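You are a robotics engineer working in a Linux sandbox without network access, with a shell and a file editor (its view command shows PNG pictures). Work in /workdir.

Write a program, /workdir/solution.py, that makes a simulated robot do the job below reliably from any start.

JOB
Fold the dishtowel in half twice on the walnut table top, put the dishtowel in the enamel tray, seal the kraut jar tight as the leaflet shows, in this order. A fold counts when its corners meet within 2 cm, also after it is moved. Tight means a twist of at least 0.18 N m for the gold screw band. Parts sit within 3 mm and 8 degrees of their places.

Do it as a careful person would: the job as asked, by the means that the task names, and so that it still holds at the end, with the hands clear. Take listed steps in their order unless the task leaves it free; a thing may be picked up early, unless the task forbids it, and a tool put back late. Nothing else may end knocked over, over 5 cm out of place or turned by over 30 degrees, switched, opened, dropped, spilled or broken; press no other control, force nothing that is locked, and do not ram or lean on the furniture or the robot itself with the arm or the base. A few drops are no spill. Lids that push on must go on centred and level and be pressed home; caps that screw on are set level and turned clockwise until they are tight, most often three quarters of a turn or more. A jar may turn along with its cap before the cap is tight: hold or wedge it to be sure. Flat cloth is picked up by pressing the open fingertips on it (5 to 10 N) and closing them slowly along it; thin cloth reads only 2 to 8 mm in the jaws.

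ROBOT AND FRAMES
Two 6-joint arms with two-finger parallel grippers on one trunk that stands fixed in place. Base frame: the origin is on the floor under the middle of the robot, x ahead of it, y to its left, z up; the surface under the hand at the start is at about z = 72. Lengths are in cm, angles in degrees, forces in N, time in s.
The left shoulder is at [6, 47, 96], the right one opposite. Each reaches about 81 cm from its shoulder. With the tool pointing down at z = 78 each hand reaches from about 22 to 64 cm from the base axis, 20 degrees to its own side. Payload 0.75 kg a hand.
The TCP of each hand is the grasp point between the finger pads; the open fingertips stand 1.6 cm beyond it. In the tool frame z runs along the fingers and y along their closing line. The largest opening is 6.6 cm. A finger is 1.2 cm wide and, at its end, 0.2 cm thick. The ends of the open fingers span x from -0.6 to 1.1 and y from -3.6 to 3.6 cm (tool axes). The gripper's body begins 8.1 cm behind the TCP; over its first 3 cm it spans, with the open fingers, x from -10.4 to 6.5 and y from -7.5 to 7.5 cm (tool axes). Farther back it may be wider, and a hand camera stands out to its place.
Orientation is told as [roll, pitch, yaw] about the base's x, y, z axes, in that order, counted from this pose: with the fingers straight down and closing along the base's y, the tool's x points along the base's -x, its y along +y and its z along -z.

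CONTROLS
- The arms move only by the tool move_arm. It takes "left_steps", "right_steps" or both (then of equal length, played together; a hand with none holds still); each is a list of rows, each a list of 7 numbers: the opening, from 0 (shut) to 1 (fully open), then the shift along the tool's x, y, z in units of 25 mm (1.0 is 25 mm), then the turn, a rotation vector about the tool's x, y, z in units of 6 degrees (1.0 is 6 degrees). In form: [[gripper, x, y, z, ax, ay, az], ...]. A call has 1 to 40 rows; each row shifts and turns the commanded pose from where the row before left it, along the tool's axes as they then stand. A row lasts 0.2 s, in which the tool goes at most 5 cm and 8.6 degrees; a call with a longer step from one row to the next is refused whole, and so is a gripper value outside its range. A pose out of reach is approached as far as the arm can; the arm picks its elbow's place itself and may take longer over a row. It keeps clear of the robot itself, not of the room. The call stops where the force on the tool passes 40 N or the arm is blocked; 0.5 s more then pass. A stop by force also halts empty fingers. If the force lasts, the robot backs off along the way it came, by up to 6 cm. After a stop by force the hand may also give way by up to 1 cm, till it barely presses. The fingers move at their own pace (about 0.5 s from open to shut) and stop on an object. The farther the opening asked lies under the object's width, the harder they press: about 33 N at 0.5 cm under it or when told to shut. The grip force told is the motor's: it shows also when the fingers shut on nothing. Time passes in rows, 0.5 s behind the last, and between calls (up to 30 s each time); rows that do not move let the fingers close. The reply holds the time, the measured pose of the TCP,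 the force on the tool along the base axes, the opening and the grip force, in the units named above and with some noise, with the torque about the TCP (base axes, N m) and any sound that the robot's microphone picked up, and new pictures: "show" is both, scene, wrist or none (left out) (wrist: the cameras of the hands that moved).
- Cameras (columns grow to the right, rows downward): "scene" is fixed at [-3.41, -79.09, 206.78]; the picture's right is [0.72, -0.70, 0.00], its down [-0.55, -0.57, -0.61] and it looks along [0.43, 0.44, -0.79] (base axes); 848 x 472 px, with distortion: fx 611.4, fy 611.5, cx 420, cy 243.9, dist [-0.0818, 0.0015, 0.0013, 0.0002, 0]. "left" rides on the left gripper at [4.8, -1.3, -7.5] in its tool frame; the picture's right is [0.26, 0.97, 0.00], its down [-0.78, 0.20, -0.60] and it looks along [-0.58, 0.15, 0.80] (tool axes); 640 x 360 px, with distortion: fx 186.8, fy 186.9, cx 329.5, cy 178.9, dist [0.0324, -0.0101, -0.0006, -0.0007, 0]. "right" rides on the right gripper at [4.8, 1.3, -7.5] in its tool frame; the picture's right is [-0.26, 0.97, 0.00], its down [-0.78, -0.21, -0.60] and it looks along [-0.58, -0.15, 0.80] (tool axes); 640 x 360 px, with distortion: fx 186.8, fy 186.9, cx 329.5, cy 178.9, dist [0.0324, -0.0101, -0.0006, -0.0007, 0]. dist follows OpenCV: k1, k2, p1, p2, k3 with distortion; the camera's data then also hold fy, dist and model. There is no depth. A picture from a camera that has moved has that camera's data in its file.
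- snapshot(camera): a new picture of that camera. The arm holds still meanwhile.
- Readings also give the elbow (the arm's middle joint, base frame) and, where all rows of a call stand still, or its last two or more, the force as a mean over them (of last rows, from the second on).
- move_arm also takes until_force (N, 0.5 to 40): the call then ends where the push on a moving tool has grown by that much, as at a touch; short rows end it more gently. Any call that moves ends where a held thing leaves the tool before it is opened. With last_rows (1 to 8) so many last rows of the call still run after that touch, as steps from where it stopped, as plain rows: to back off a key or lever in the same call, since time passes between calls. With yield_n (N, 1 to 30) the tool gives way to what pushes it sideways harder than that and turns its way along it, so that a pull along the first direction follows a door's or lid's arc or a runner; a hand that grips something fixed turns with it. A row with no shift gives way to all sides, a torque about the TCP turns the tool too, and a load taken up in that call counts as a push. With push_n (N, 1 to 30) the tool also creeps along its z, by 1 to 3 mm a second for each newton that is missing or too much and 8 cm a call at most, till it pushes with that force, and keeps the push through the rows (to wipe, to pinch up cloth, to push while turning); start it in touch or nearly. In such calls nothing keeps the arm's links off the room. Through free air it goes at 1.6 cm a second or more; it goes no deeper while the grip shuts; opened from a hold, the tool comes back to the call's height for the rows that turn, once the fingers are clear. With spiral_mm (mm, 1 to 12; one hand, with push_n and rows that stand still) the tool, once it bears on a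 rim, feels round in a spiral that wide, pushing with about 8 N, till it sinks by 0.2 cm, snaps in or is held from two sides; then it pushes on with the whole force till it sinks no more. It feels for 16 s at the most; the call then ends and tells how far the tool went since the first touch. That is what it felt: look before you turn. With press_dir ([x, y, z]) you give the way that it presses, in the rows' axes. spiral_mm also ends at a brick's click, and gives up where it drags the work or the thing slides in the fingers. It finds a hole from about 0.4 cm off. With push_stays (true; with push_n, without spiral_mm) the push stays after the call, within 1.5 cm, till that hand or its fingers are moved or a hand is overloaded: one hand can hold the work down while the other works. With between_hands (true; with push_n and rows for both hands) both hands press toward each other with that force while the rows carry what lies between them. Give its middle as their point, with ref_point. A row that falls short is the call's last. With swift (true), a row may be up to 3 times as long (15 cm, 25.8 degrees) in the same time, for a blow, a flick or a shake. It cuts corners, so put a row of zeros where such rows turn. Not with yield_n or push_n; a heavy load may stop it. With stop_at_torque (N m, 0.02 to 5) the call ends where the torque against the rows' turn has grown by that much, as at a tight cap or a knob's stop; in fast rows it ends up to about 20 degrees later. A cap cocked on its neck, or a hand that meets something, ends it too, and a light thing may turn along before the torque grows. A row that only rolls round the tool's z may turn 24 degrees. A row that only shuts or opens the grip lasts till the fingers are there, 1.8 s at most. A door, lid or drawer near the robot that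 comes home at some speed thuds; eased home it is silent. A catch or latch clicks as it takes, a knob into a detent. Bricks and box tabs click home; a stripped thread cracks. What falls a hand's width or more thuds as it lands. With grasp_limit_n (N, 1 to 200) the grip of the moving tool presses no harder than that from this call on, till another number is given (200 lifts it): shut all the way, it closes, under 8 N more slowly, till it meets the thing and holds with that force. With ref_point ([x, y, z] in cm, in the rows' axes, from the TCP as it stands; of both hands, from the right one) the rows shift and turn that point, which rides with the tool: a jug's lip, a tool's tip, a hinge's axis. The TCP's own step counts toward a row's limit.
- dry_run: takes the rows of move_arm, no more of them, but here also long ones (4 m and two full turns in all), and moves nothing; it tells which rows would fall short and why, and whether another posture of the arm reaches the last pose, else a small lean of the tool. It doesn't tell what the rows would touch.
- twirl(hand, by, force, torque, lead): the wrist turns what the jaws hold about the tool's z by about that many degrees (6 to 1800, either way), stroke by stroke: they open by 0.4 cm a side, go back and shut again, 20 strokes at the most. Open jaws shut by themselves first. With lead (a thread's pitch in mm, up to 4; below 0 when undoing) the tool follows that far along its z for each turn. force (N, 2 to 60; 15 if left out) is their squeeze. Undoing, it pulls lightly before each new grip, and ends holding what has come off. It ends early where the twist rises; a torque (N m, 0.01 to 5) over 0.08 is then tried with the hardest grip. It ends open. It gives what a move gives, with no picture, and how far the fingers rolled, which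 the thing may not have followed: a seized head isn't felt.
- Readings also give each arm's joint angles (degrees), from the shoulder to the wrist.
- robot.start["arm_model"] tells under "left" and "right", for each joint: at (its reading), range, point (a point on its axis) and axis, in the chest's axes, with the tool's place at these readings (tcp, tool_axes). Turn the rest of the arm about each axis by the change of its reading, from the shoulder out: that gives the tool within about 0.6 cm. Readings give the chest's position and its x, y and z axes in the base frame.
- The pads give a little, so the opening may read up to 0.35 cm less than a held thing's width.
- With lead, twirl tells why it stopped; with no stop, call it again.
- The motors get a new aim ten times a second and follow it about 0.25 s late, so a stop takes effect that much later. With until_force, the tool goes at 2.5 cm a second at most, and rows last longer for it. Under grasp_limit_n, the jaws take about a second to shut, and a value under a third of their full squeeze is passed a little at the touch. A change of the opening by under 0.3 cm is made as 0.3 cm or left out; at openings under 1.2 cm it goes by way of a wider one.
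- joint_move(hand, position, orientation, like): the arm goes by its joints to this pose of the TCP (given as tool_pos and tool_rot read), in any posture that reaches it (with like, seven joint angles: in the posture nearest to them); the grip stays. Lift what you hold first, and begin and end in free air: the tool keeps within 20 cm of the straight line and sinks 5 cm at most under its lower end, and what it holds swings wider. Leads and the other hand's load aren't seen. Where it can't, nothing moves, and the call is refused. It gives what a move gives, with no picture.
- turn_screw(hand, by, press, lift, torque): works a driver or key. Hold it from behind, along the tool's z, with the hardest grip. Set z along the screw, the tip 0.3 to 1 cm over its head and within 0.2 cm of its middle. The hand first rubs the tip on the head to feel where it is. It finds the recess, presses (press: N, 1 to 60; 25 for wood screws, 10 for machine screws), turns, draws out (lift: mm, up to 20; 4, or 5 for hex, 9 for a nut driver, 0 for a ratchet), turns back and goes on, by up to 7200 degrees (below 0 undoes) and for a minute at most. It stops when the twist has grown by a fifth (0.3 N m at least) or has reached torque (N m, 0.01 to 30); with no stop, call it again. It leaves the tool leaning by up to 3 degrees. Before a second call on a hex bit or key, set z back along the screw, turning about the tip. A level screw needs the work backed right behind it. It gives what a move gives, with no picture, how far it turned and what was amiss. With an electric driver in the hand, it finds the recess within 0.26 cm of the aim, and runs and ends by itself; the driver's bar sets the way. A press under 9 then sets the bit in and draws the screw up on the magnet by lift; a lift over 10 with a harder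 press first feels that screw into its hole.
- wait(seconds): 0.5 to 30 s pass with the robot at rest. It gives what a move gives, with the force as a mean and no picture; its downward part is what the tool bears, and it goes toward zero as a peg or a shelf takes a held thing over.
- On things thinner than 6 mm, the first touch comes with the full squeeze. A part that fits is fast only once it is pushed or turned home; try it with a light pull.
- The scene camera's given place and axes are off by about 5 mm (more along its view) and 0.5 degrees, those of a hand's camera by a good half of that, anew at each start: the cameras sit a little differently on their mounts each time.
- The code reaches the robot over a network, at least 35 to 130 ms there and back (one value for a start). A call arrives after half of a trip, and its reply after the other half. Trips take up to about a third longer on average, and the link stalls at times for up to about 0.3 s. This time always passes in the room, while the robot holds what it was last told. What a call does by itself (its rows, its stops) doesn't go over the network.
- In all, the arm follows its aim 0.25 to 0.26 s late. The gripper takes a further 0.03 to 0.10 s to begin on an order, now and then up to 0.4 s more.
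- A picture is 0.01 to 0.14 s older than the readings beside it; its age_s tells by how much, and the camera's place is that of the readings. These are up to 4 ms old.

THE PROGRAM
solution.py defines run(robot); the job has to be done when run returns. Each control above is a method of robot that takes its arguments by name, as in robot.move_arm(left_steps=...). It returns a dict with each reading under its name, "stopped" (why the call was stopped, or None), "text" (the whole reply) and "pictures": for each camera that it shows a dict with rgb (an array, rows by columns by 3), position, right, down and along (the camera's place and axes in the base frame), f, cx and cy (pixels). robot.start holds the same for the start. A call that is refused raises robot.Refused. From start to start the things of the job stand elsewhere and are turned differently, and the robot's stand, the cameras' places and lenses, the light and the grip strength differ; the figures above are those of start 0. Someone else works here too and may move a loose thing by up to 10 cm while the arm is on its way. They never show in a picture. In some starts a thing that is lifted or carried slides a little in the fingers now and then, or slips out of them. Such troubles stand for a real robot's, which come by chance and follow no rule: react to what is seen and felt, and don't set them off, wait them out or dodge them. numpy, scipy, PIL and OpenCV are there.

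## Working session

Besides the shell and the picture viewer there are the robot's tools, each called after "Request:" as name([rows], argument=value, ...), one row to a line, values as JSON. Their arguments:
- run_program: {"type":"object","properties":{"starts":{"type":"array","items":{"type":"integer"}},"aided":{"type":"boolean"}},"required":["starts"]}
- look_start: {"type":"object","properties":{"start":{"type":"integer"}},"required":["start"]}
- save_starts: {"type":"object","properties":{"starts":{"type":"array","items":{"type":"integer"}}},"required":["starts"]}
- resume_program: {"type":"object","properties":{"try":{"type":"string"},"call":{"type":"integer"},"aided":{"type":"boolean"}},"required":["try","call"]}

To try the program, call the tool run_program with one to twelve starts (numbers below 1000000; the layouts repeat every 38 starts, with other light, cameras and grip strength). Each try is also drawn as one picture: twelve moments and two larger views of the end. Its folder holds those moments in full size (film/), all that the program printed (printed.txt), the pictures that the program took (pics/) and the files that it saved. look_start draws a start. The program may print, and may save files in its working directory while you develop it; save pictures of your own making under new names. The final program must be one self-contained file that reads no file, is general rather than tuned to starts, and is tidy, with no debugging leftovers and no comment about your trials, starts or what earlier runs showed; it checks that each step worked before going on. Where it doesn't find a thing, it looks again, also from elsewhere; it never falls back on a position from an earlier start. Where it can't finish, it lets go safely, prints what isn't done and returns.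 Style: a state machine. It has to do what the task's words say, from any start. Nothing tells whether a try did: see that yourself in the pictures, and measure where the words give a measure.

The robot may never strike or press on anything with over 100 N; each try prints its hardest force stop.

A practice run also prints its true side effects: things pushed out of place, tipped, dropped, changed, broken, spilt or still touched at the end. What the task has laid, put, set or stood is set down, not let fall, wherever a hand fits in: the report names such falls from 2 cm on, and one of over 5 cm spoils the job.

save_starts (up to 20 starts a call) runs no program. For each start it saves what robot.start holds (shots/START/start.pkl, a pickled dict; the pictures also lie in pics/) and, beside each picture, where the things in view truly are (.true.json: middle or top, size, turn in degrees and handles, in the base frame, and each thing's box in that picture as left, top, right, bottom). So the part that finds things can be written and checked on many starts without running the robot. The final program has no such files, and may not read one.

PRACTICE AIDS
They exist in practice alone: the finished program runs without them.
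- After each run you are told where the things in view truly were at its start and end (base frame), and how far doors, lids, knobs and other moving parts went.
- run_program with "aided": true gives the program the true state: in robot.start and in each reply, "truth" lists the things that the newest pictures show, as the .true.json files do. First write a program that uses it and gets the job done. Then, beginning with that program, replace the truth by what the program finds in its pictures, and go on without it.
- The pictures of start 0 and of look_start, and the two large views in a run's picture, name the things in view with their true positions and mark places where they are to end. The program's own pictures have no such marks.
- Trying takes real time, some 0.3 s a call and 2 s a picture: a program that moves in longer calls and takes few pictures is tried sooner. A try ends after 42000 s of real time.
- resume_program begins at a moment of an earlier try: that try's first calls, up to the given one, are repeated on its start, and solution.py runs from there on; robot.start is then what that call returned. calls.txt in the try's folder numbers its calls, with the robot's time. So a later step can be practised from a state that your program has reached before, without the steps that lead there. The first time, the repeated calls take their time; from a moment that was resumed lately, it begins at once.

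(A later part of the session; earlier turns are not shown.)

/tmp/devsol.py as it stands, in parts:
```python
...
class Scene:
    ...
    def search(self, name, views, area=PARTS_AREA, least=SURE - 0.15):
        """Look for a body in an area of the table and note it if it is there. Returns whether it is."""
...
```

View /workdir/v/a.png

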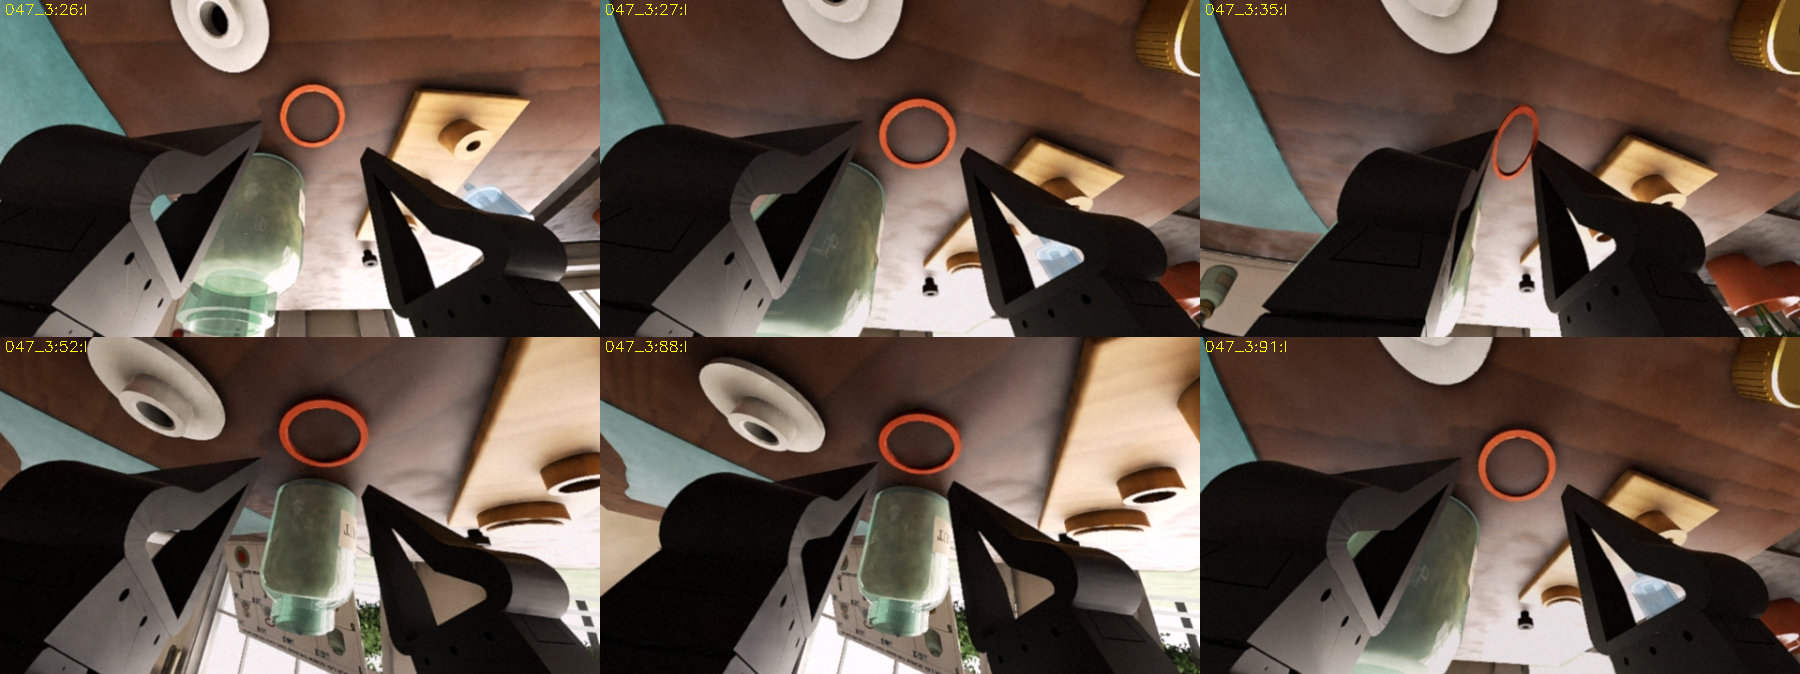

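```bash
cd /workdir; head -20 runs/047_start3/log.txt | cut -c1-200; head -12 runs/047_start5/log.txt | cut -c1-200; grep -h "load.*gasket" runs/04[0-5]_start*/log.txt | sed 's/.*merit/merit/' | cut -c1-22 | tr '\n' ';' | cut -c1-1800
```

```text
[0 t0] STATE cached
[0 t0] STATE parts2
[5 t22] low look gasket [57.6 45.8 74. ] lean 0 m1.17 err [-0.07  0.3  -0.4 ] T0
[10 t29] at grasp 0.06 [-0.04 -0.01  1.12] [-8.9 -0.5 -1.4]
[11 t31] gripped 4.94
[12 t32] load [-0.01  0.02  1.09] [ 0.01  0.   -1.  ] merit 0.97 w 4.94 gasket [57.7 45.9 75.9] lean 0 m0.97 err [-0.14  0.37 -0.4 ] T0
[13 t35] load [-0.01  0.03  1.09] [ 0.01  0.   -1.  ] merit 1.04 w 4.94 gasket [43.6 36.2 74.5] lean 0 m1.04 err [-0.04  0.32 -0.32] T0
[26 t55] TRIAL 0 2.5 14 0 dz 0.01 -0.05 -0.04 f -0.3 14.4 w 2.42 2.34 z [72.0, 72.4] [73.9, 74.3] 0 bz -0.21
[37 t71]    STOP stopped in row 4 (left hand): the held thing left the tool; the commanded pose is now the measured one
[37 t71] TRIAL 0 8 14 0 dz -0.01 -0.05 -0.05 f -0.5 21.3 w 4.7 1.42 z [72.0, 72.4] [72.0, 72.4] 0 bz -0.2
[47 t87]    STOP stopped in row 2 (left hand): the force on the tool passed its limit at 48 N (the readings are from after the stop); the commanded pose is now the mea
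[48 t88] TRIAL 30 8 14 0 dz 0.11 0.06 0.12 f -0.7 22.7 w 3.54 2.34 z [72.0, 72.4] [73.9, 74.3] 0 bz -0.19
[57 t102]    STOP stopped in row 5 (left hand): the held thing left the tool; the commanded pose is now the measured one
[58 t103] TRIAL 0 8 200 1 dz 0.01 -0.04 -0.04 f -1.1 20.1 w 4.46 4.66 z [72.0, 72.4] [72.0, 72.4] 0 bz -0.2
[68 t117]    STOP stopped in row 5 (left hand): the force on the tool passed its limit at 44 N (the readings are from after the stop); the commanded pose is now the mea
[69 t118] TRIAL 30 8 200 1 dz 0.1 0.06 0.09 f 1.6 20.3 w 4.51 4.54 z [72.0, 72.4] [72.0, 72.4] 0 bz -0.18
[79 t133] TRIAL 0 4 14 2 dz 0.03 -0.04 -0.05 f -1.5 14.2 w 0.42 0.42 z [72.0, 72.4] [74.0, 74.4] 0 bz -0.21
[91 t151] TRIAL 30 4 14 2 dz 0.1 0.07 0.08 f 3.0 16.7 w 0.29 0.3 z [72.0, 72.4] [73.4, 73.9] 1 bz -0.2
[103 t173] TRIAL 0 14 14 0 dz -0.02 -0.07 -0.08 f -1.9 24.2 w 6.0 2.48 z [72.0, 72.4] [72.0, 72.4] 0 bz -0.2
[114 t189] TRIAL 30 2.5 14 0 dz 0.1 0.1 0.05 f 3.1 20.6 w 3.81 2.32 z [72.0, 72.4] [73.3, 73.8] 1 bz -0.19
[0 t0] STATE cached
[0 t0] STATE parts2
[5 t23] low look gasket [56.3 42.8 74.5] lean 0 m1.17 err [-0.18 -0.24  0.05] T0
[10 t29] at grasp 0.17 [ 0.1  -0.09  1.25] [6.6 0.5 0.9]
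[11 t31] gripped 5.0
[12 t32] load [0.07 0.04 1.21] [ 0.01  0.   -1.  ] merit 1.02 w 5.0 gasket [56.4 42.8 76.1] lean 1 m1.02 err [-0.15 -0.27  0.09] T1
[13 t36] load [0.07 0.05 1.22] [ 0.01  0.01 -1.  ] merit 1.01 w 5.0 gasket [43.6 32.2 74.5] lean 1 m1.01 err [-0.22 -0.1   0.03] T1
[29 t62] TRIAL 0 8 7 0 dz 0.18 0.13 0.12 f 8.7 32.8 w 6.16 3.58 z [72.0, 72.4] [72.0, 72.4] 0 bz 0.11
[40 t80] TRIAL 20 5 14 0 dz 0.26 0.23 0.23 f 9.9 27.8 w 5.96 3.38 z [72.0, 72.4] [72.0, 72.4] 0 bz 0.08
[51 t96]    STOP stopped in row 6 (left hand): the held thing left the tool; the commanded pose is now the measured one
[51 t96] TRIAL 0 5 200 1 dz 0.16 0.13 0.11 f 4.1 23.2 w 4.72 4.6 z [72.0, 72.4] [72.0, 72.4] 0 bz 0.09
[62 t119]    STOP stopped in row 5 (left hand): the held thing left the tool; the commanded pose is now the measured one
```

```bash
cd /workdir; cat > /tmp/st.py <<'E'
import glob,re,collections
S=collections.defaultdict(list)
for f in sorted(glob.glob('/workdir/runs/0[34]*_start*/log.txt')):
    part=None;seq=None
    for l in open(f):
        m=re.search(r'\] load .* w [\d.]+ (\w+) ',l)
        if m: part=m[1]
        m=re.search(r'\] (over|down|sunk|stir [\d.]+) \[([^\]]*)\] \[([^\]]*)\] (.*)',l)
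        if m:
            if m[1]=='over': seq=[f.split('/')[3]]; S[part].append(seq)
            seq.append((m[1],[float(x) for x in m[2].split()],m[4]))
for p,ss in S.items():
    print(p,len(ss),'stirs',collections.Counter(sum(x[0].startswith('stir') for x in s[1:]) for s in ss))
for p in('chamber','bung','band','cap','bell','weight'):
    print(p)
    for s in S[p]:
        if any(x[0].startswith('stir') for x in s[1:]): print('  ',s[0],s[1][2][:22],' '.join(f"{x[0][:4]}{x[1][2]:+.2f}" for x in s[1:]))
import numpy as np
for p in S:
    z=[s[2][1][2] for s in S[p] if len(s)>2 and not any(x[0].startswith('stir') for x in s[1:])]; print(p,'down z ok',np.round(np.percentile(z,[0,10,50,90,100]),2), 'sunk', np.round(np.percentile([s[-1][1][2] for s in S[p]],[0,10,50,90,100]),2))
E
python3 /tmp/st.py; cat src/i_job.py
```

```text
weight 15 stirs Counter({0: 7, 3: 2, 1: 2, 2: 2, 7: 1, 6: 1})
gasket 11 stirs Counter({0: 11})
lid 12 stirs Counter({0: 12})
band 13 stirs Counter({0: 7, 1: 4, 4: 1, 2: 1})
bung 21 stirs Counter({0: 9, 7: 4, 2: 2, 1: 2, 3: 2, 4: 1, 6: 1})
chamber 10 stirs Counter({0: 6, 1: 2, 3: 1, 7: 1})
bell 8 stirs Counter({0: 7, 1: 1})
cap 8 stirs Counter({0: 8})
chamber
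   035_start11 [0.  0.1] z14.2 T5 over+0.23 down-0.07 stir-0.16 stir-0.19 stir-0.22 sunk-1.43
   036_start15 [-0.2 -0.3] z14.0 T3 over+0.19 down+0.09 stir+0.07 stir+0.05 stir+0.06 stir+0.09 stir+0.09 stir-0.02 stir+0.06
   036_start15 [-0.3 -0.2] z14.1 T2 over+0.33 down+0.02 stir-0.26 sunk-1.51
   036_start29 [-0.1 -0.1] z14.4 T0 over+0.25 down-0.16 stir-0.28 sunk-1.34
bung
   035_start0 [0.2 0.1] z13.1 T7 over+0.26 down+0.00 stir-0.04 stir-0.04 stir-0.03 stir-0.05 stir-0.02 stir-0.07 stir-0.04
   035_start0 [-0.1  0. ] z13.2 T2 over+0.24 down-0.13 stir-0.13 stir-0.16 stir-0.20 stir-0.22 sunk-0.46
   035_start0 [0. 0.] z13.2 T1 over+0.23 down-0.13 stir-0.17 stir-0.17 stir-0.17 stir-0.20 stir-0.19 stir-0.20 stir-0.23 sunk-0.30
   035_start0 [0.1 0. ] z13.2 T1 over+0.20 down-0.09 stir-0.11 stir-0.11 stir-0.14 stir-0.18 stir-0.19 stir-0.22 sunk-0.49
   035_start1 [0.2 0.1] z13.3 T1 over+0.25 down-0.04 stir-0.20 stir-0.28 sunk-0.45
   035_start1 [0.3 0.1] z13.3 T1 over+0.27 down-0.00 stir-0.25 sunk-0.48
   035_start1 [0.2 0.1] z13.1 T2 over+0.26 down+0.13 stir-0.17 stir-0.24 sunk-0.38
   035_start1 [ 0.5 -0.1] z12.7 T18 over+0.41 down+0.35 stir+0.25 stir+0.23 stir+0.12 stir+0.15 stir+0.10 stir-0.08 stir-0.05
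   035_start1 [0.1 0.1] z12.4 T33 over+0.24 down+0.03 stir-0.03 stir-0.02 stir-0.09 stir-0.09 stir-0.13 stir-0.01 stir-0.07
   036_start15 [-0.1  0.1] z13.5 T1 over+0.25 down-0.18 stir-0.19 stir-0.26 sunk-0.26 stir-0.29 sunk-0.53
   036_start29 [0. 0.] z13.4 T0 over+0.25 down-0.27 sunk-0.27 stir-0.29 sunk-0.28 stir-0.27 sunk-0.28 stir-0.32 sunk-0.53
   036_start33 [0. 0.] z13.3 T1 over+0.24 down-0.16 stir-0.28 sunk-0.53
band
   035_start0 [-0.1  0.4] z12.2 T1 over+0.17 down-0.04 stir-0.11 stir-0.16 stir-0.19 stir-0.22 sunk-0.83
   035_start1 [-0.1  0. ] z12.3 T0 over+0.27 down-0.08 stir-0.20 stir-0.21 sunk-1.11
   036_start17 [0. 0.] z12.3 T1 over+0.25 down-0.19 stir-0.37 sunk-1.15
   036_start29 [0. 0.] z12.3 T1 over+0.21 down-0.15 stir-0.31 sunk-1.12
   036_start33 [ 0.2 -0.3] z12.6 T1 over+0.42 down-0.19 stir-0.32 sunk-1.21
   036_start39 [ 0.  -0.1] z12.4 T1 over+0.25 down-0.13 stir-0.38 sunk-1.14
cap
bell
   036_start33 [-0.4  0.2] z18.2 T4 over+0.14 down-0.13 stir-0.37 sunk-2.07
weight
   035_start11 [-0.2 -0.2] z11.7 T1 over+0.31 down+0.01 stir-0.13 stir-0.20 stir-0.20 sunk-2.28
   035_start3 [0. 0.] z11.7 T1 over+0.26 down-0.07 stir-0.18 stir-0.19 stir-0.30 sunk-2.24
   035_start7 [-0.1 -0.1] z11.7 T1 over+0.36 down-0.17 stir-0.23 sunk-2.19
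   036_start11 [-0.3 -0.1] z11.8 T1 over+0.28 down-0.07 stir-0.14 stir-0.22 sunk-2.33
   036_start12 [ 0.  -0.1] z11.8 T0 over+0.32 down-0.06 stir-0.26 sunk-2.34
   036_start15 [-0.1  0. ] z11.7 T0 over+0.26 down-0.11 stir-0.13 stir-0.17 stir-0.18 stir-0.19 stir-0.16 stir-0.18 stir-0.19
   036_start15 [-0.2  0. ] z11.6 T1 over+0.22 down+0.01 stir-0.15 stir-0.19 stir-0.17 stir-0.19 stir-0.20 stir-0.20 sunk-2.11
   036_start21 [-0.1  0. ] z11.8 T0 over+0.24 down-0.08 stir-0.11 stir-0.22 sunk-2.22
weight down z ok [-0.45 -0.43 -0.25 -0.2  -0.2 ] sunk [-2.41 -2.39 -2.27 -2.04 -0.19]
gasket down z ok [-0.13 -0.06  0.16  0.32  0.39] sunk [-0.13 -0.06  0.16  0.32  0.39]
lid down z ok [-0.09 -0.08  0.12  0.19  0.26] sunk [-0.09 -0.08  0.12  0.19  0.26]
band down z ok [-0.39 -0.38 -0.33 -0.24 -0.21] sunk [-1.22 -1.2  -1.12 -0.77 -0.48]
bung down z ok [-0.33 -0.27 -0.23 -0.21 -0.2 ] sunk [-0.65 -0.55 -0.48 -0.07 -0.04]
chamber down z ok [-0.48 -0.48 -0.38 -0.29 -0.26] sunk [-1.78 -1.73 -1.52 -1.02  0.06]
bell down z ok [-0.76 -0.54 -0.36 -0.23 -0.21] sunk [-2.34 -2.33 -2.28 -2.02 -1.91]
cap down z ok [-0.53 -0.48 -0.32 -0.29 -0.28] sunk [-0.83 -0.72 -0.6  -0.45 -0.44]


# ---------------------------------------------------------------- the state machine

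TASKS = ["fold the dishtowel once", "fold it a second time", "lay it in the tray", "seal the jar"]
MOST_TROUBLES = 5       # for one state of the towel's work, or for one part of the jar


class Job:
    """Each state is a method that returns the next state. A state that meets trouble is followed by its remedy."""

    def __init__(self, robot):
        self.rig, self.scene = Rig(robot), Scene()
        self.handler = Handler(self.rig, self.scene)
        self.folder, self.sealer = Folder(self.handler), Sealer(self.handler)
        self.views, self.undone, self.afresh, self.troubles = [], list(TASKS), False, collections.Counter()
        self.props = set()      # parts that the towel rests against; it would fall in a heap if they were taken away

    def remedy(self, state):
        return {
            self.survey: self.survey, self.find_parts: self.find_parts,
            self.find_towel: self.look_for_towel, self.look_for_towel: self.look_for_towel,
            self.make_room: self.drop_and_make_room, self.drop_and_make_room: self.drop_and_make_room,
            self.reach_towel: self.look_for_towel, self.pinch_towel: self.smooth_towel, self.smooth_towel: self.smooth_towel,
            self.fold_once: self.fold_anew, self.take_end: self.take_end_again, self.take_end_again: self.take_end_again,
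            self.fold_again: self.check_packet,
            self.check_packet: self.check_packet, self.stage_packet: self.check_packet, self.lay_in_tray: self.check_packet,
            self.check_tray: self.check_tray, self.place_jar: self.place_jar, self.locate_jar: self.locate_jar,
            self.fetch: self.regain_part, self.line_up: self.regain_part, self.insert: self.regain_part,
            self.regain_part: self.regain_part, self.screw: self.leave_band, self.finish: self.redo_part,
            self.withdraw: self.withdraw,
        }.get(state, self.give_up)

    @property
    def step(self):
        return len(self.undone), len(self.sealer.stack)

    def run(self):
        state = self.survey
        state = getattr(self, getattr(self, 'first', 'survey')) #DEV
        while state:
            log('STATE', state.__name__) #DEV
            try:
                state = state()
            except (Trouble, self.rig.robot.Refused, ValueError, LookupError, cv2.error) as trouble:
                print(f"{state.__name__}: {trouble}")
                log('TROUBLE', state.__name__, trouble, '' if isinstance(trouble, Trouble) else traceback.format_exc()) #DEV
                self.troubles[self.step] += 1
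                if state == self.give_up:
                    break
                state = self.remedy(state) if self.troubles[self.step] <= MOST_TROUBLES else self.give_up
                state = on_trouble(self, state) #DEV
        print("Not done: " + "; ".join(self.undone) if self.undone else "The job is done.")

    def done(self, task):
        self.undone = [other for other in self.undone if other != TASKS[task]]

    def free_hand(self, arm):
        """Open a hand that is at the towel, and raise it."""
        self.rig.grip([arm], JAWS, JAWS)
        if arm.pose[0][2] < TABLE + 12:
            self.rig.move({arm: [eased(arm, raised(arm.pose, 8))]}, speed=8, free=False, may_stop=True)

    # Looking round

    def survey(self):
        self.views += survey(self.rig)
        features = calibrate(self.rig.arms, self.views)
        for arm in self.rig.arms:
            balance_white(arm, self.views)
            arm.goal = arm.pose
        self.scene.near_edge = find_near_edge(self.views)
        self.scene.boxes |= find_leaflet(features)
        self.scene.add_tray(self.views)
        return self.find_parts

    def find_parts(self):
        self.handler.park(self.rig.right)
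        views = self.handler.overview()
        for name in SHAPES:
            if not self.scene.search(name, views):
                self.scene.search(name, views + self.views)
            log(describe(self.scene.bodies[name]) if name in self.scene.bodies else 'MISSING ' + name) #DEV
        self.scene.add_board(views)
        if "jar" not in self.scene.bodies:
            raise Trouble("the jar is not to be seen")
        return self.find_towel

    def find_towel(self):
        self.folder.find(self.views)
        return self.make_room

    def look_for_towel(self):
        self.views = []
        for arm in self.rig.arms:
            self.free_hand(arm)
        for arm, side in zip(self.rig.arms, (1, -1)):
            self.views += [self.folder.look_down(arm, np.array([x, 12 * side, 0]), 28) for x in (36, 54)]
            self.handler.park(arm)
        return self.find_towel

    # The towel

    def make_room(self):
        """Move the nearest part away for as long as one is on the towel or the folding has no room."""
        towel, bodies = self.folder.patch, self.scene.bodies
        area = Box(above(towel.middle, 0), (LENGTH, WIDTH, 0), turn(UP * towel.heading))
        gap, name = min((area.distance(bodies[name].hull()).min(), name) for name in PARTS if name in bodies and name not in self.props)
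        if gap > np.interp(self.troubles[self.step], (1, 2, 3, 4), (1.0, 0.05, 0.05, -10)) and self.folder.plan():
            return self.reach_towel
        if gap > 7:
            raise Trouble("there is no room to fold the towel")
        log('clearing', name, round(gap, 1)) #DEV
        self.handler.park(self.rig.right)
        body = self.handler.inspect(name)
        if self.folder.leans_on(body, self.handler.close_views):
            log('props the towel') #DEV
            self.props.add(name)
            if self.folder.plan():
                return self.make_room
        self.scene.boxes["towel"] = Box(area.middle - 8 * X, (LENGTH + 4, WIDTH + 20, 0), area.axes)
        try:
            self.handler.relay(body, self.handler.jar_route()[-1])
        finally:
            del self.scene.boxes["towel"]
        return self.make_room

    def drop_and_make_room(self):
        self.handler.set_aside()
        return self.make_room

    def reach_towel(self):
        self.folder.draw_near()
        self.folder.hover()
        return self.pinch_towel

    def pinch_towel(self):
        self.folder.pinch()
        return self.fold_once

    def smooth_towel(self):
        for arm in self.rig.arms:
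            self.free_hand(arm)
        self.folder.smooth()
        self.look_for_towel()
        return self.find_towel()

    def fold_once(self):
        self.folder.lay_strip()
        self.done(0)
        return self.take_end

    def fold_anew(self):
        return self.fold_once if min(arm.width for arm in self.rig.arms) > 0.1 else self.look_for_towel

    def take_end(self):
        self.folder.get_under()
        self.folder.take_end()
        return self.fold_again

    def take_end_again(self):
        self.free_hand(self.rig.right)
        self.folder.get_under_again()
        self.folder.take_end()
        return self.fold_again

    def fold_again(self):
        self.folder.turn_over()
        return self.check_packet

    def check_packet(self):
        if self.rig.right.opening < JAWS or self.rig.right.pose[0][2] < TABLE + 5:
            self.free_hand(self.rig.right)
        packet = self.folder.find_packet()
        if abs(packet.length - LENGTH / 2) < 2.5 and abs(packet.breadth - BREADTH) < 2.5:
            self.done(1)
        return self.check_tray if self.folder.in_tray() else self.stage_packet

    def stage_packet(self):
        self.folder.bring_beside_tray()
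        return self.lay_in_tray

    def lay_in_tray(self):
        self.folder.scoop()
        self.folder.drag_in()
        return self.check_tray

    def check_tray(self):
        self.folder.find_packet(0.4)
        if self.folder.in_tray():
            self.done(2)
        self.handler.park(self.rig.right)
        return self.place_jar

    # The jar

    def place_jar(self):
        self.handler.set_aside()
        self.handler.move_jar()
        return self.locate_jar

    def locate_jar(self):
        self.sealer.locate()
        return self.fetch

    def fetch(self):
        self.afresh = False
        self.sealer.fetch()
        return self.line_up

    def line_up(self):
        self.sealer.line_up(self.afresh)
        return self.insert

    def insert(self):
        self.sealer.insert()
        if self.sealer.part == "band":
            return self.screw
        self.sealer.let_go()
        return self.finish

    def regain_part(self):
        """Lift the part for a new try, or find out where it has gone."""
        if self.handler.load and self.handler.holds():
            self.sealer.back_off()
            self.afresh = True
            return self.line_up
        self.handler.set_aside()
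        return self.fetch if self.sealer.part in self.scene.bodies else self.finish

    def screw(self):
        return self.finish if self.sealer.screw() else self.screw

    def leave_band(self):
        if self.handler.load:
            self.sealer.let_go()
        return self.screw

    def finish(self):
        self.sealer.finish()
        if len(self.sealer.stack) < len(SHAPES):
            return self.fetch
        self.done(3)
        return self.withdraw

    def redo_part(self):
        """Go on screwing a band that is on the jar; take any other part anew."""
        return self.screw if self.sealer.part == "band" and "band" in self.scene.bodies else self.fetch

    # The end

    def withdraw(self):
        for arm in self.rig.arms:
            self.handler.park(arm)

    def give_up(self):
        with contextlib.suppress(Trouble):
            self.handler.set_aside()
        for arm in self.rig.arms:
            self.free_hand(arm)


def run(robot):
    Job(robot).run()
```

```bash
cd /workdir; for s in 23 24 25 27 28 30 32 35 36 49 51 69; do echo "== $s"; cat runs/046_start$s/printed.txt | cut -c1-150; done; cat src/e_scene.py | sed -n 60,160p
```

```text
== 23
screw: the fingers have slid off the band
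The job is done.
== 24
place_jar: a move was cut short: stopped in row 7 (left hand): the held thing left the tool; the commanded pose is now the measured one
screw: the fingers have slid off the band
finish: the chamber is not on the jar
fetch: there is no way to move the chamber
fetch: there is no way to move the chamber
fetch: there is no way to move the chamber
fetch: there is no way to move the chamber
fetch: there is no way to move the chamber
Not done: seal the jar
== 25
screw: the fingers have slid off the band
The job is done.
== 27
place_jar: a move was cut short: stopped in row 19 (left hand): the force on the tool passed its limit at 40 N (the readings are from after the stop);
screw: the fingers have slid off the band
fetch: the bell is no longer there
The job is done.
== 28
The job is done.
== 30
The job is done.
== 32
fetch: a move was cut short: stopped in row 19 (left hand): the held thing left the tool; the commanded pose is now the measured one
fetch: the gasket is not in the fingers
fetch: the gasket has slipped out
fetch: the gasket is not in the fingers
fetch: the gasket is not in the fingers
fetch: the gasket has slipped out
Not done: seal the jar
== 35
The job is done.
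== 36
The job is done.
== 49
fetch: the chamber is no longer there
fetch: the chamber is not to be found
finish: the chamber is not on the jar
fetch: the chamber is not to be found
finish: the chamber is not on the jar
fetch: the chamber is not to be found
Not done: seal the jar
== 51
insert: the chamber does not go in
finish: the chamber is not on the jar
fetch: the chamber is not to be found
finish: the chamber is not on the jar
fetch: the chamber is not to be found
finish: the chamber is not on the jar
Not done: seal the jar
== 69
screw: the fingers have slid off the band
screw: the fingers have slid off the band
finish: the chamber does not sit right
finish: the chamber is not on the jar
The job is done.
    points = features[np.all((features > (52, -50, TABLE + 2)) & (features < (98, 50, TABLE + 27)), 1)]
    if len(points) < 12:
        raise Trouble("the leaflet is not to be seen")
    a, b, c = points[np.random.default_rng(0).integers(len(points), size=(3, 400))]
    normals = unit(np.cross(b - a, c - a))
    near = np.abs(normals @ points.T - np.sum(normals * a, 1)[:, None]) < 0.5
    points = points[near[np.argmax(near.sum(1) * (np.abs(normals[:, 0]) > 0.7))]]
    normal = np.linalg.svd(points - points.mean(0))[2][2]
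    axes = turn(UP * bearing(normal * np.sign(normal[0])))
    sheet = axes @ turn(Y * 30)
    edges = np.percentile(points @ sheet[:, 1], (1, 99))
    middle = sheet @ [np.median(points @ sheet[:, 0]), edges.mean(), 0]
    middle += sheet[:, 2] * (TABLE + 13.5 - middle[2]) / sheet[2, 2]
    width = 44 + abs(edges[1] - edges[0] - 40)
    return {"leaflet": Box(middle, (1.5, width, 32), sheet),
            "leaflet foot": Box(at_height(middle + 12 * axes[:, 0], TABLE), (41, width, 2), axes)}


def find_near_edge(views):
    """The x of the table's near edge: the line that all views show at the same place."""
    points, total, count = grid((14, -45), (36, 45), 0.25, TABLE)[:, ::8], 0, 0
    for view in views:
        pixels, normals = view.normals(points, Y)
        shown = view.shows(pixels, 6) & (view.eye[0] - points[..., 0] > -12)
        shown &= ndimage.maximum_filter1d(view.sample(pixels, view.likeness("towel")), 9, 0) < 0.3
        total, count = total + (shown * view.edginess(pixels, normals)).sum(1), count + shown.sum(1)
    clarity = total / (count + 20)
    return points[np.argmax(clarity - ndimage.median_filter(clarity, 13)), 0, 0]


class Scene:
    """Where the things are."""

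    def __init__(self):
        self.bodies, self.near_edge = {}, None
        self.boxes = {"trunk": Box((0, 0, 41), (35, 200, 83))}

    def others(self):
        return list(self.bodies.values())

    def gaps(self, points, without=()):
        """How far each point is from the nearest thing."""
        middle, gaps = points.mean(0), np.full(len(points), 12.0)
        span = norm(points - middle).max() + 4
        for name, thing in (self.bodies | self.boxes).items():
            if name not in without and norm(thing.middle - middle) < span + thing.size():
                gaps = np.minimum(gaps, thing.distance(points))
        return gaps

    def room(self, pose, opening, without=(), load=None):
        """The room that a hand and its load have to spare at a pose."""
        points, needs = hand_points(round(opening, 1))
        points = points @ pose[1].T + pose[0]
        if (over_table := np.min(points[:, 2] - TABLE - needs + needs.min())) < 0:
            return over_table
        room = np.min(self.gaps(points, without) - needs)
        return min(room, self.gaps(load.carried(pose).hull(), without).min()) if load else room

    def search(self, name, views, area=PARTS_AREA, least=SURE - 0.15):
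        """Look for a body in an area of the table and note it if it is there. Returns whether it is."""
        others = [body for body in self.others() if body.name != name]
        spots = [spot for spot in likely_spots(name, views, *area, 6) if self.boxes["leaflet foot"].distance(at_height(spot, TABLE)) > -0.9]
        spots, last = spots[:3], self.bodies.get(name)
        if last and all(norm((spot - last.middle)[:2]) > 1.5 for spot in spots):
            spots.append(last.middle)
        fits = [identify(name, spot, views, others) for spot in spots]
        for fit in fits:
            fit.merit -= 0.3 * any(body.distance(fit.middle) < 0 and body.merit > fit.merit for body in others)
        best = max(fits, key=lambda fit: fit.merit, default=None)
        if best and best.merit > least:
            self.bodies[name] = best
            return True
        return False

    def add_board(self, views):
        middle, axes, contrast = find_rectangle(views, "board", (19, 8), TABLE + 1, PARTS_AREA)
        if contrast < 0.15:
            raise Trouble("the parts board is not to be seen")
        ends = [identify("gasket", middle + side * 6 * axes[:, 0] + 1.4 * UP, views, self.others()) for side in (1, -1)]
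        on_peg = max(ends, key=lambda body: body.merit)
        log('ends', [describe(b) for b in ends]) #DEV
        along = axes[:, 0] * np.sign((on_peg.foot - middle) @ axes[:, 0])
        if on_peg.merit > (self.bodies["gasket"].merit if "gasket" in self.bodies else SURE):
            self.bodies["gasket"] = on_peg
        for name, shift, size in (("board", 0, (19.4, 8.4, 2)), ("peg", 6, (4.2, 4.2, 5.2)),
                                  ("bung holder", -0.7, (2.2, 2.2, 4)), ("chamber holder", -6.3, (2.8, 2.8, 6))):
            self.boxes[name] = Box(at_height(middle + shift * along, TABLE), size, axes)

    def add_tray(self, views):
        middle, axes, contrast = find_rectangle(views, "lid", (27, 22), TABLE + 2.5, ((20, -72), (84, -8)))
        if contrast < 0.08:
            raise Trouble("the tray is not to be seen")
        self.boxes["tray"] = Tray(at_height(middle, TABLE), (27, 22, 5), axes)

    def mind_hand(self, pose):
        """Count the hand that holds still among the things."""
        for k, (low, high) in enumerate(HAND_BOXES + (((-2, -5.5, -8), (2, 5.5, FINGER)),)):
            self.boxes[f"hand {k}"] = Box(pose[0] + pose[1] @ np.add(low, high) / 2, np.subtract(high, low) + 1, pose[1])

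    def forget_hand(self):
        self.boxes = {name: box for name, box in self.boxes.items() if not name.startswith("hand")}
```

```bash
cd /workdir; sed -n 1,135p src/b_view.py
```

```text
# ---------------------------------------------------------------- pictures and calibration

COLOURS = {
    "weight": (120, 140, 178), "gasket": (215, 92, 45), "lid": (222, 220, 214), "band": (190, 155, 55),
    "bung": (30, 29, 29), "chamber": (168, 200, 226), "bell": (55, 135, 72), "cap": (210, 48, 42),
    "jar": (118, 136, 104), "board": (212, 175, 118), "towel": (55, 112, 116), "wood": (104, 70, 56),
}


@functools.cache
def colour_table():
    """For every colour, the chances of the materials, each seen in shade, light and glare."""
    def tone(rgb):
        level = np.log(rgb + 14.0)
        return np.stack([(level[..., 0] - level[..., 1]) / 0.06, (level[..., 2] - level[..., 1]) / 0.05,
                         level.mean(-1) / 0.16], -1).astype(np.float32)

    cube = tone(np.indices((52, 52, 52)).reshape(3, -1).T * 5 + 2)
    table = []
    for name, colour in COLOURS.items():
        glares = {"bung": (0, 0.01, 0.03), "wood": (0, 0.02, 0.05, 0.12, 0.3, 0.7)}.get(name, (0, 0.01, 0.04, 0.12, 0.3))
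        looks = [np.minimum(gain * (np.divide(colour, 255) ** 2.2 * light + glare), 1) ** (1 / 2.2) * 255
                 for gain in (0.6, 1, 1.8, 3) for light in (0.2, 0.5, 1) for glare in glares]
        chance = sum((1 + np.sum((cube - look) ** 2, 1) / 4) ** -4 for look in tone(np.array(looks)))
        table.append(chance / len(looks) * (3 if name == "wood" else 1))
    return dict(zip(COLOURS, (table / (np.sum(table, 0) + 1e-5)).reshape(-1, 52, 52, 52).astype(np.float32)))


def camera_axes(picture):
    u, _, vt = np.linalg.svd(np.array([picture["right"], picture["down"], picture["along"]]).T)
    return u @ vt


class View:
    """A picture with the true pose of its camera."""

    def __init__(self, picture, arm=None):
        self.rgb = np.ascontiguousarray(picture["rgb"])
        self.size = np.array(self.rgb.shape[1::-1])
        self.lens = np.array([[picture["f"], 0, picture["cx"]],
                              [0, picture.get("fy", picture["f"]), picture["cy"]], [0, 0, 1.0]])
        self.distortion = np.array(picture.get("dist", np.zeros(5)), float)
        self.eye, self.axes = np.array(picture["position"], float), camera_axes(picture)
        self.arm = arm
        self.open = np.ones(self.rgb.shape[:2], np.uint8)       # where no finger is in the way
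        if arm:
            self.q, self.width = arm.q.copy(), arm.width
            self.locate()

    def locate(self):
        self.tool = self.arm.true_pose(self.q)
        self.eye, self.axes = self.arm.camera_pose(self.q)
        self.open[:] = 1
        for side in (1, -1):
            self.mask_finger(self.tool, self.width, side)

    def mask_finger(self, tool, width, side):
        corners = (FINGER_SECTIONS + Y * width / 2) * [1, side, 1] @ tool[1].T + tool[0]
        for piece in zip(corners, corners[1:]):
            self.mask(np.vstack(piece))

    def mask(self, points):
        outline = cv2.convexHull(np.clip(self.project(points), -3000, 3000).astype(np.int32))
        cv2.fillConvexPoly(self.open, outline, 0)
        cv2.polylines(self.open, [outline], True, 0, 4)

    def project(self, points):
        local = (points - self.eye) @ self.axes
        depth = np.maximum(local[..., 2], 0.1 * norm(local) + 1e-6)
        x, y = local[..., 0] / depth, local[..., 1] / depth
        k1, k2, p1, p2, k3 = self.distortion
        r = np.minimum(x * x + y * y, 4.5)
        radial = 1 + r * (k1 + r * (k2 + r * k3))
        bent = np.stack([x * radial + 2 * p1 * x * y + p2 * (r + 2 * x * x),
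                         y * radial + 2 * p2 * x * y + p1 * (r + 2 * y * y)], -1)
        return bent * np.diag(self.lens)[:2] + self.lens[:2, 2]

    def flow(self, points):
        """How the points move in the picture for a shift along each axis."""
        return (self.project(points + 0.01 * np.eye(3)[:, None]) - self.project(points)) / 0.01

    def rays(self, pixels):
        pixels = np.asarray(pixels, float)
        flat = cv2.undistortPointsIter(pixels.reshape(-1, 1, 2), self.lens, self.distortion,
                                       None, None, (3, 20, 1e-6)).reshape(pixels.shape)
        return unit(np.concatenate([flat, np.ones_like(flat[..., :1])], -1) @ self.axes.T)

    def shows(self, pixels, margin=2):
        column, row = np.moveaxis(np.clip(pixels, 0, self.size - 1).astype(int), -1, 0)
        return np.all((pixels > margin) & (pixels < self.size - 1 - margin), -1) & (self.open[row, column] > 0)

    @property
    @functools.lru_cache(10)
    def tones(self):
        """The picture with its shadows lifted, for finding edges."""
        return 255 * (cv2.GaussianBlur(self.rgb.astype(np.float32), (0, 0), 0.6) / 255) ** 0.7

    @property
    @functools.lru_cache(10)
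    def slopes(self):
        """The structure tensor of the tones."""
        dx, dy = (cv2.Sobel(self.tones, -1, k, 1 - k) / 8 for k in (1, 0))
        return np.stack([(a * b).sum(-1) for a, b in ((dx, dx), (dx, dy), (dy, dy))], -1)

    def normals(self, points, tangents):
        pixels = self.project(points)
        return pixels, unit(self.project(points + 0.01 * tangents) - pixels)[..., ::-1] * [-1, 1]

    def edginess(self, pixels, normals):
        """From 0 to 1, how clear an edge with this normal is at each pixel."""
        xx, xy, yy = np.moveaxis(self.sample(pixels, self.slopes), -1, 0)
        across = xx * normals[..., 0] ** 2 + 2 * xy * normals[..., 0] * normals[..., 1] + yy * normals[..., 1] ** 2
        strength = np.maximum(np.sqrt(np.maximum(across, 0)) - 1.5 * np.sqrt(np.maximum(xx + yy - across, 0)), 0)
        return strength / (strength + 5)

    def nearest_edges(self, pixels, normals, reach):
        """How far along its normal the nearest clear edge lies from each pixel, and its weight."""
        steps = np.arange(-reach - 1, reach + 1.01, 0.5)
        lines = pixels[:, None] + steps[:, None] * normals[:, None]
        profile = sum(self.sample(lines + side * normals[:, None, ::-1] * [-1, 1], self.tones) for side in (-1, 0, 1))
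        slope = norm(profile[:, 2:] - profile[:, :-2]) / 3
        before, here, after = slope[:, :-2], slope[:, 1:-1], slope[:, 2:]
        merit = (here > before) * (here >= after) * np.sqrt(here) * np.exp(-0.5 * (steps[2:-2] / reach) ** 2)
        best = np.arange(len(pixels)), merit.argmax(1)
        bend = np.minimum(before[best] - 2 * here[best] + after[best], -1e-6)
        offset = steps[2:-2][best[1]] + np.clip(0.25 * (before[best] - after[best]) / bend, -0.5, 0.5)
        return offset, (merit[best] > 0) * np.clip((here[best] - 2) / 15, 0, 1)

    def shades(self):
        balanced = cv2.GaussianBlur(self.rgb, (0, 0), 0.8) / self.arm.white
        return tuple(np.moveaxis(np.minimum(balanced / 5, 51).astype(np.uint8), -1, 0))
```

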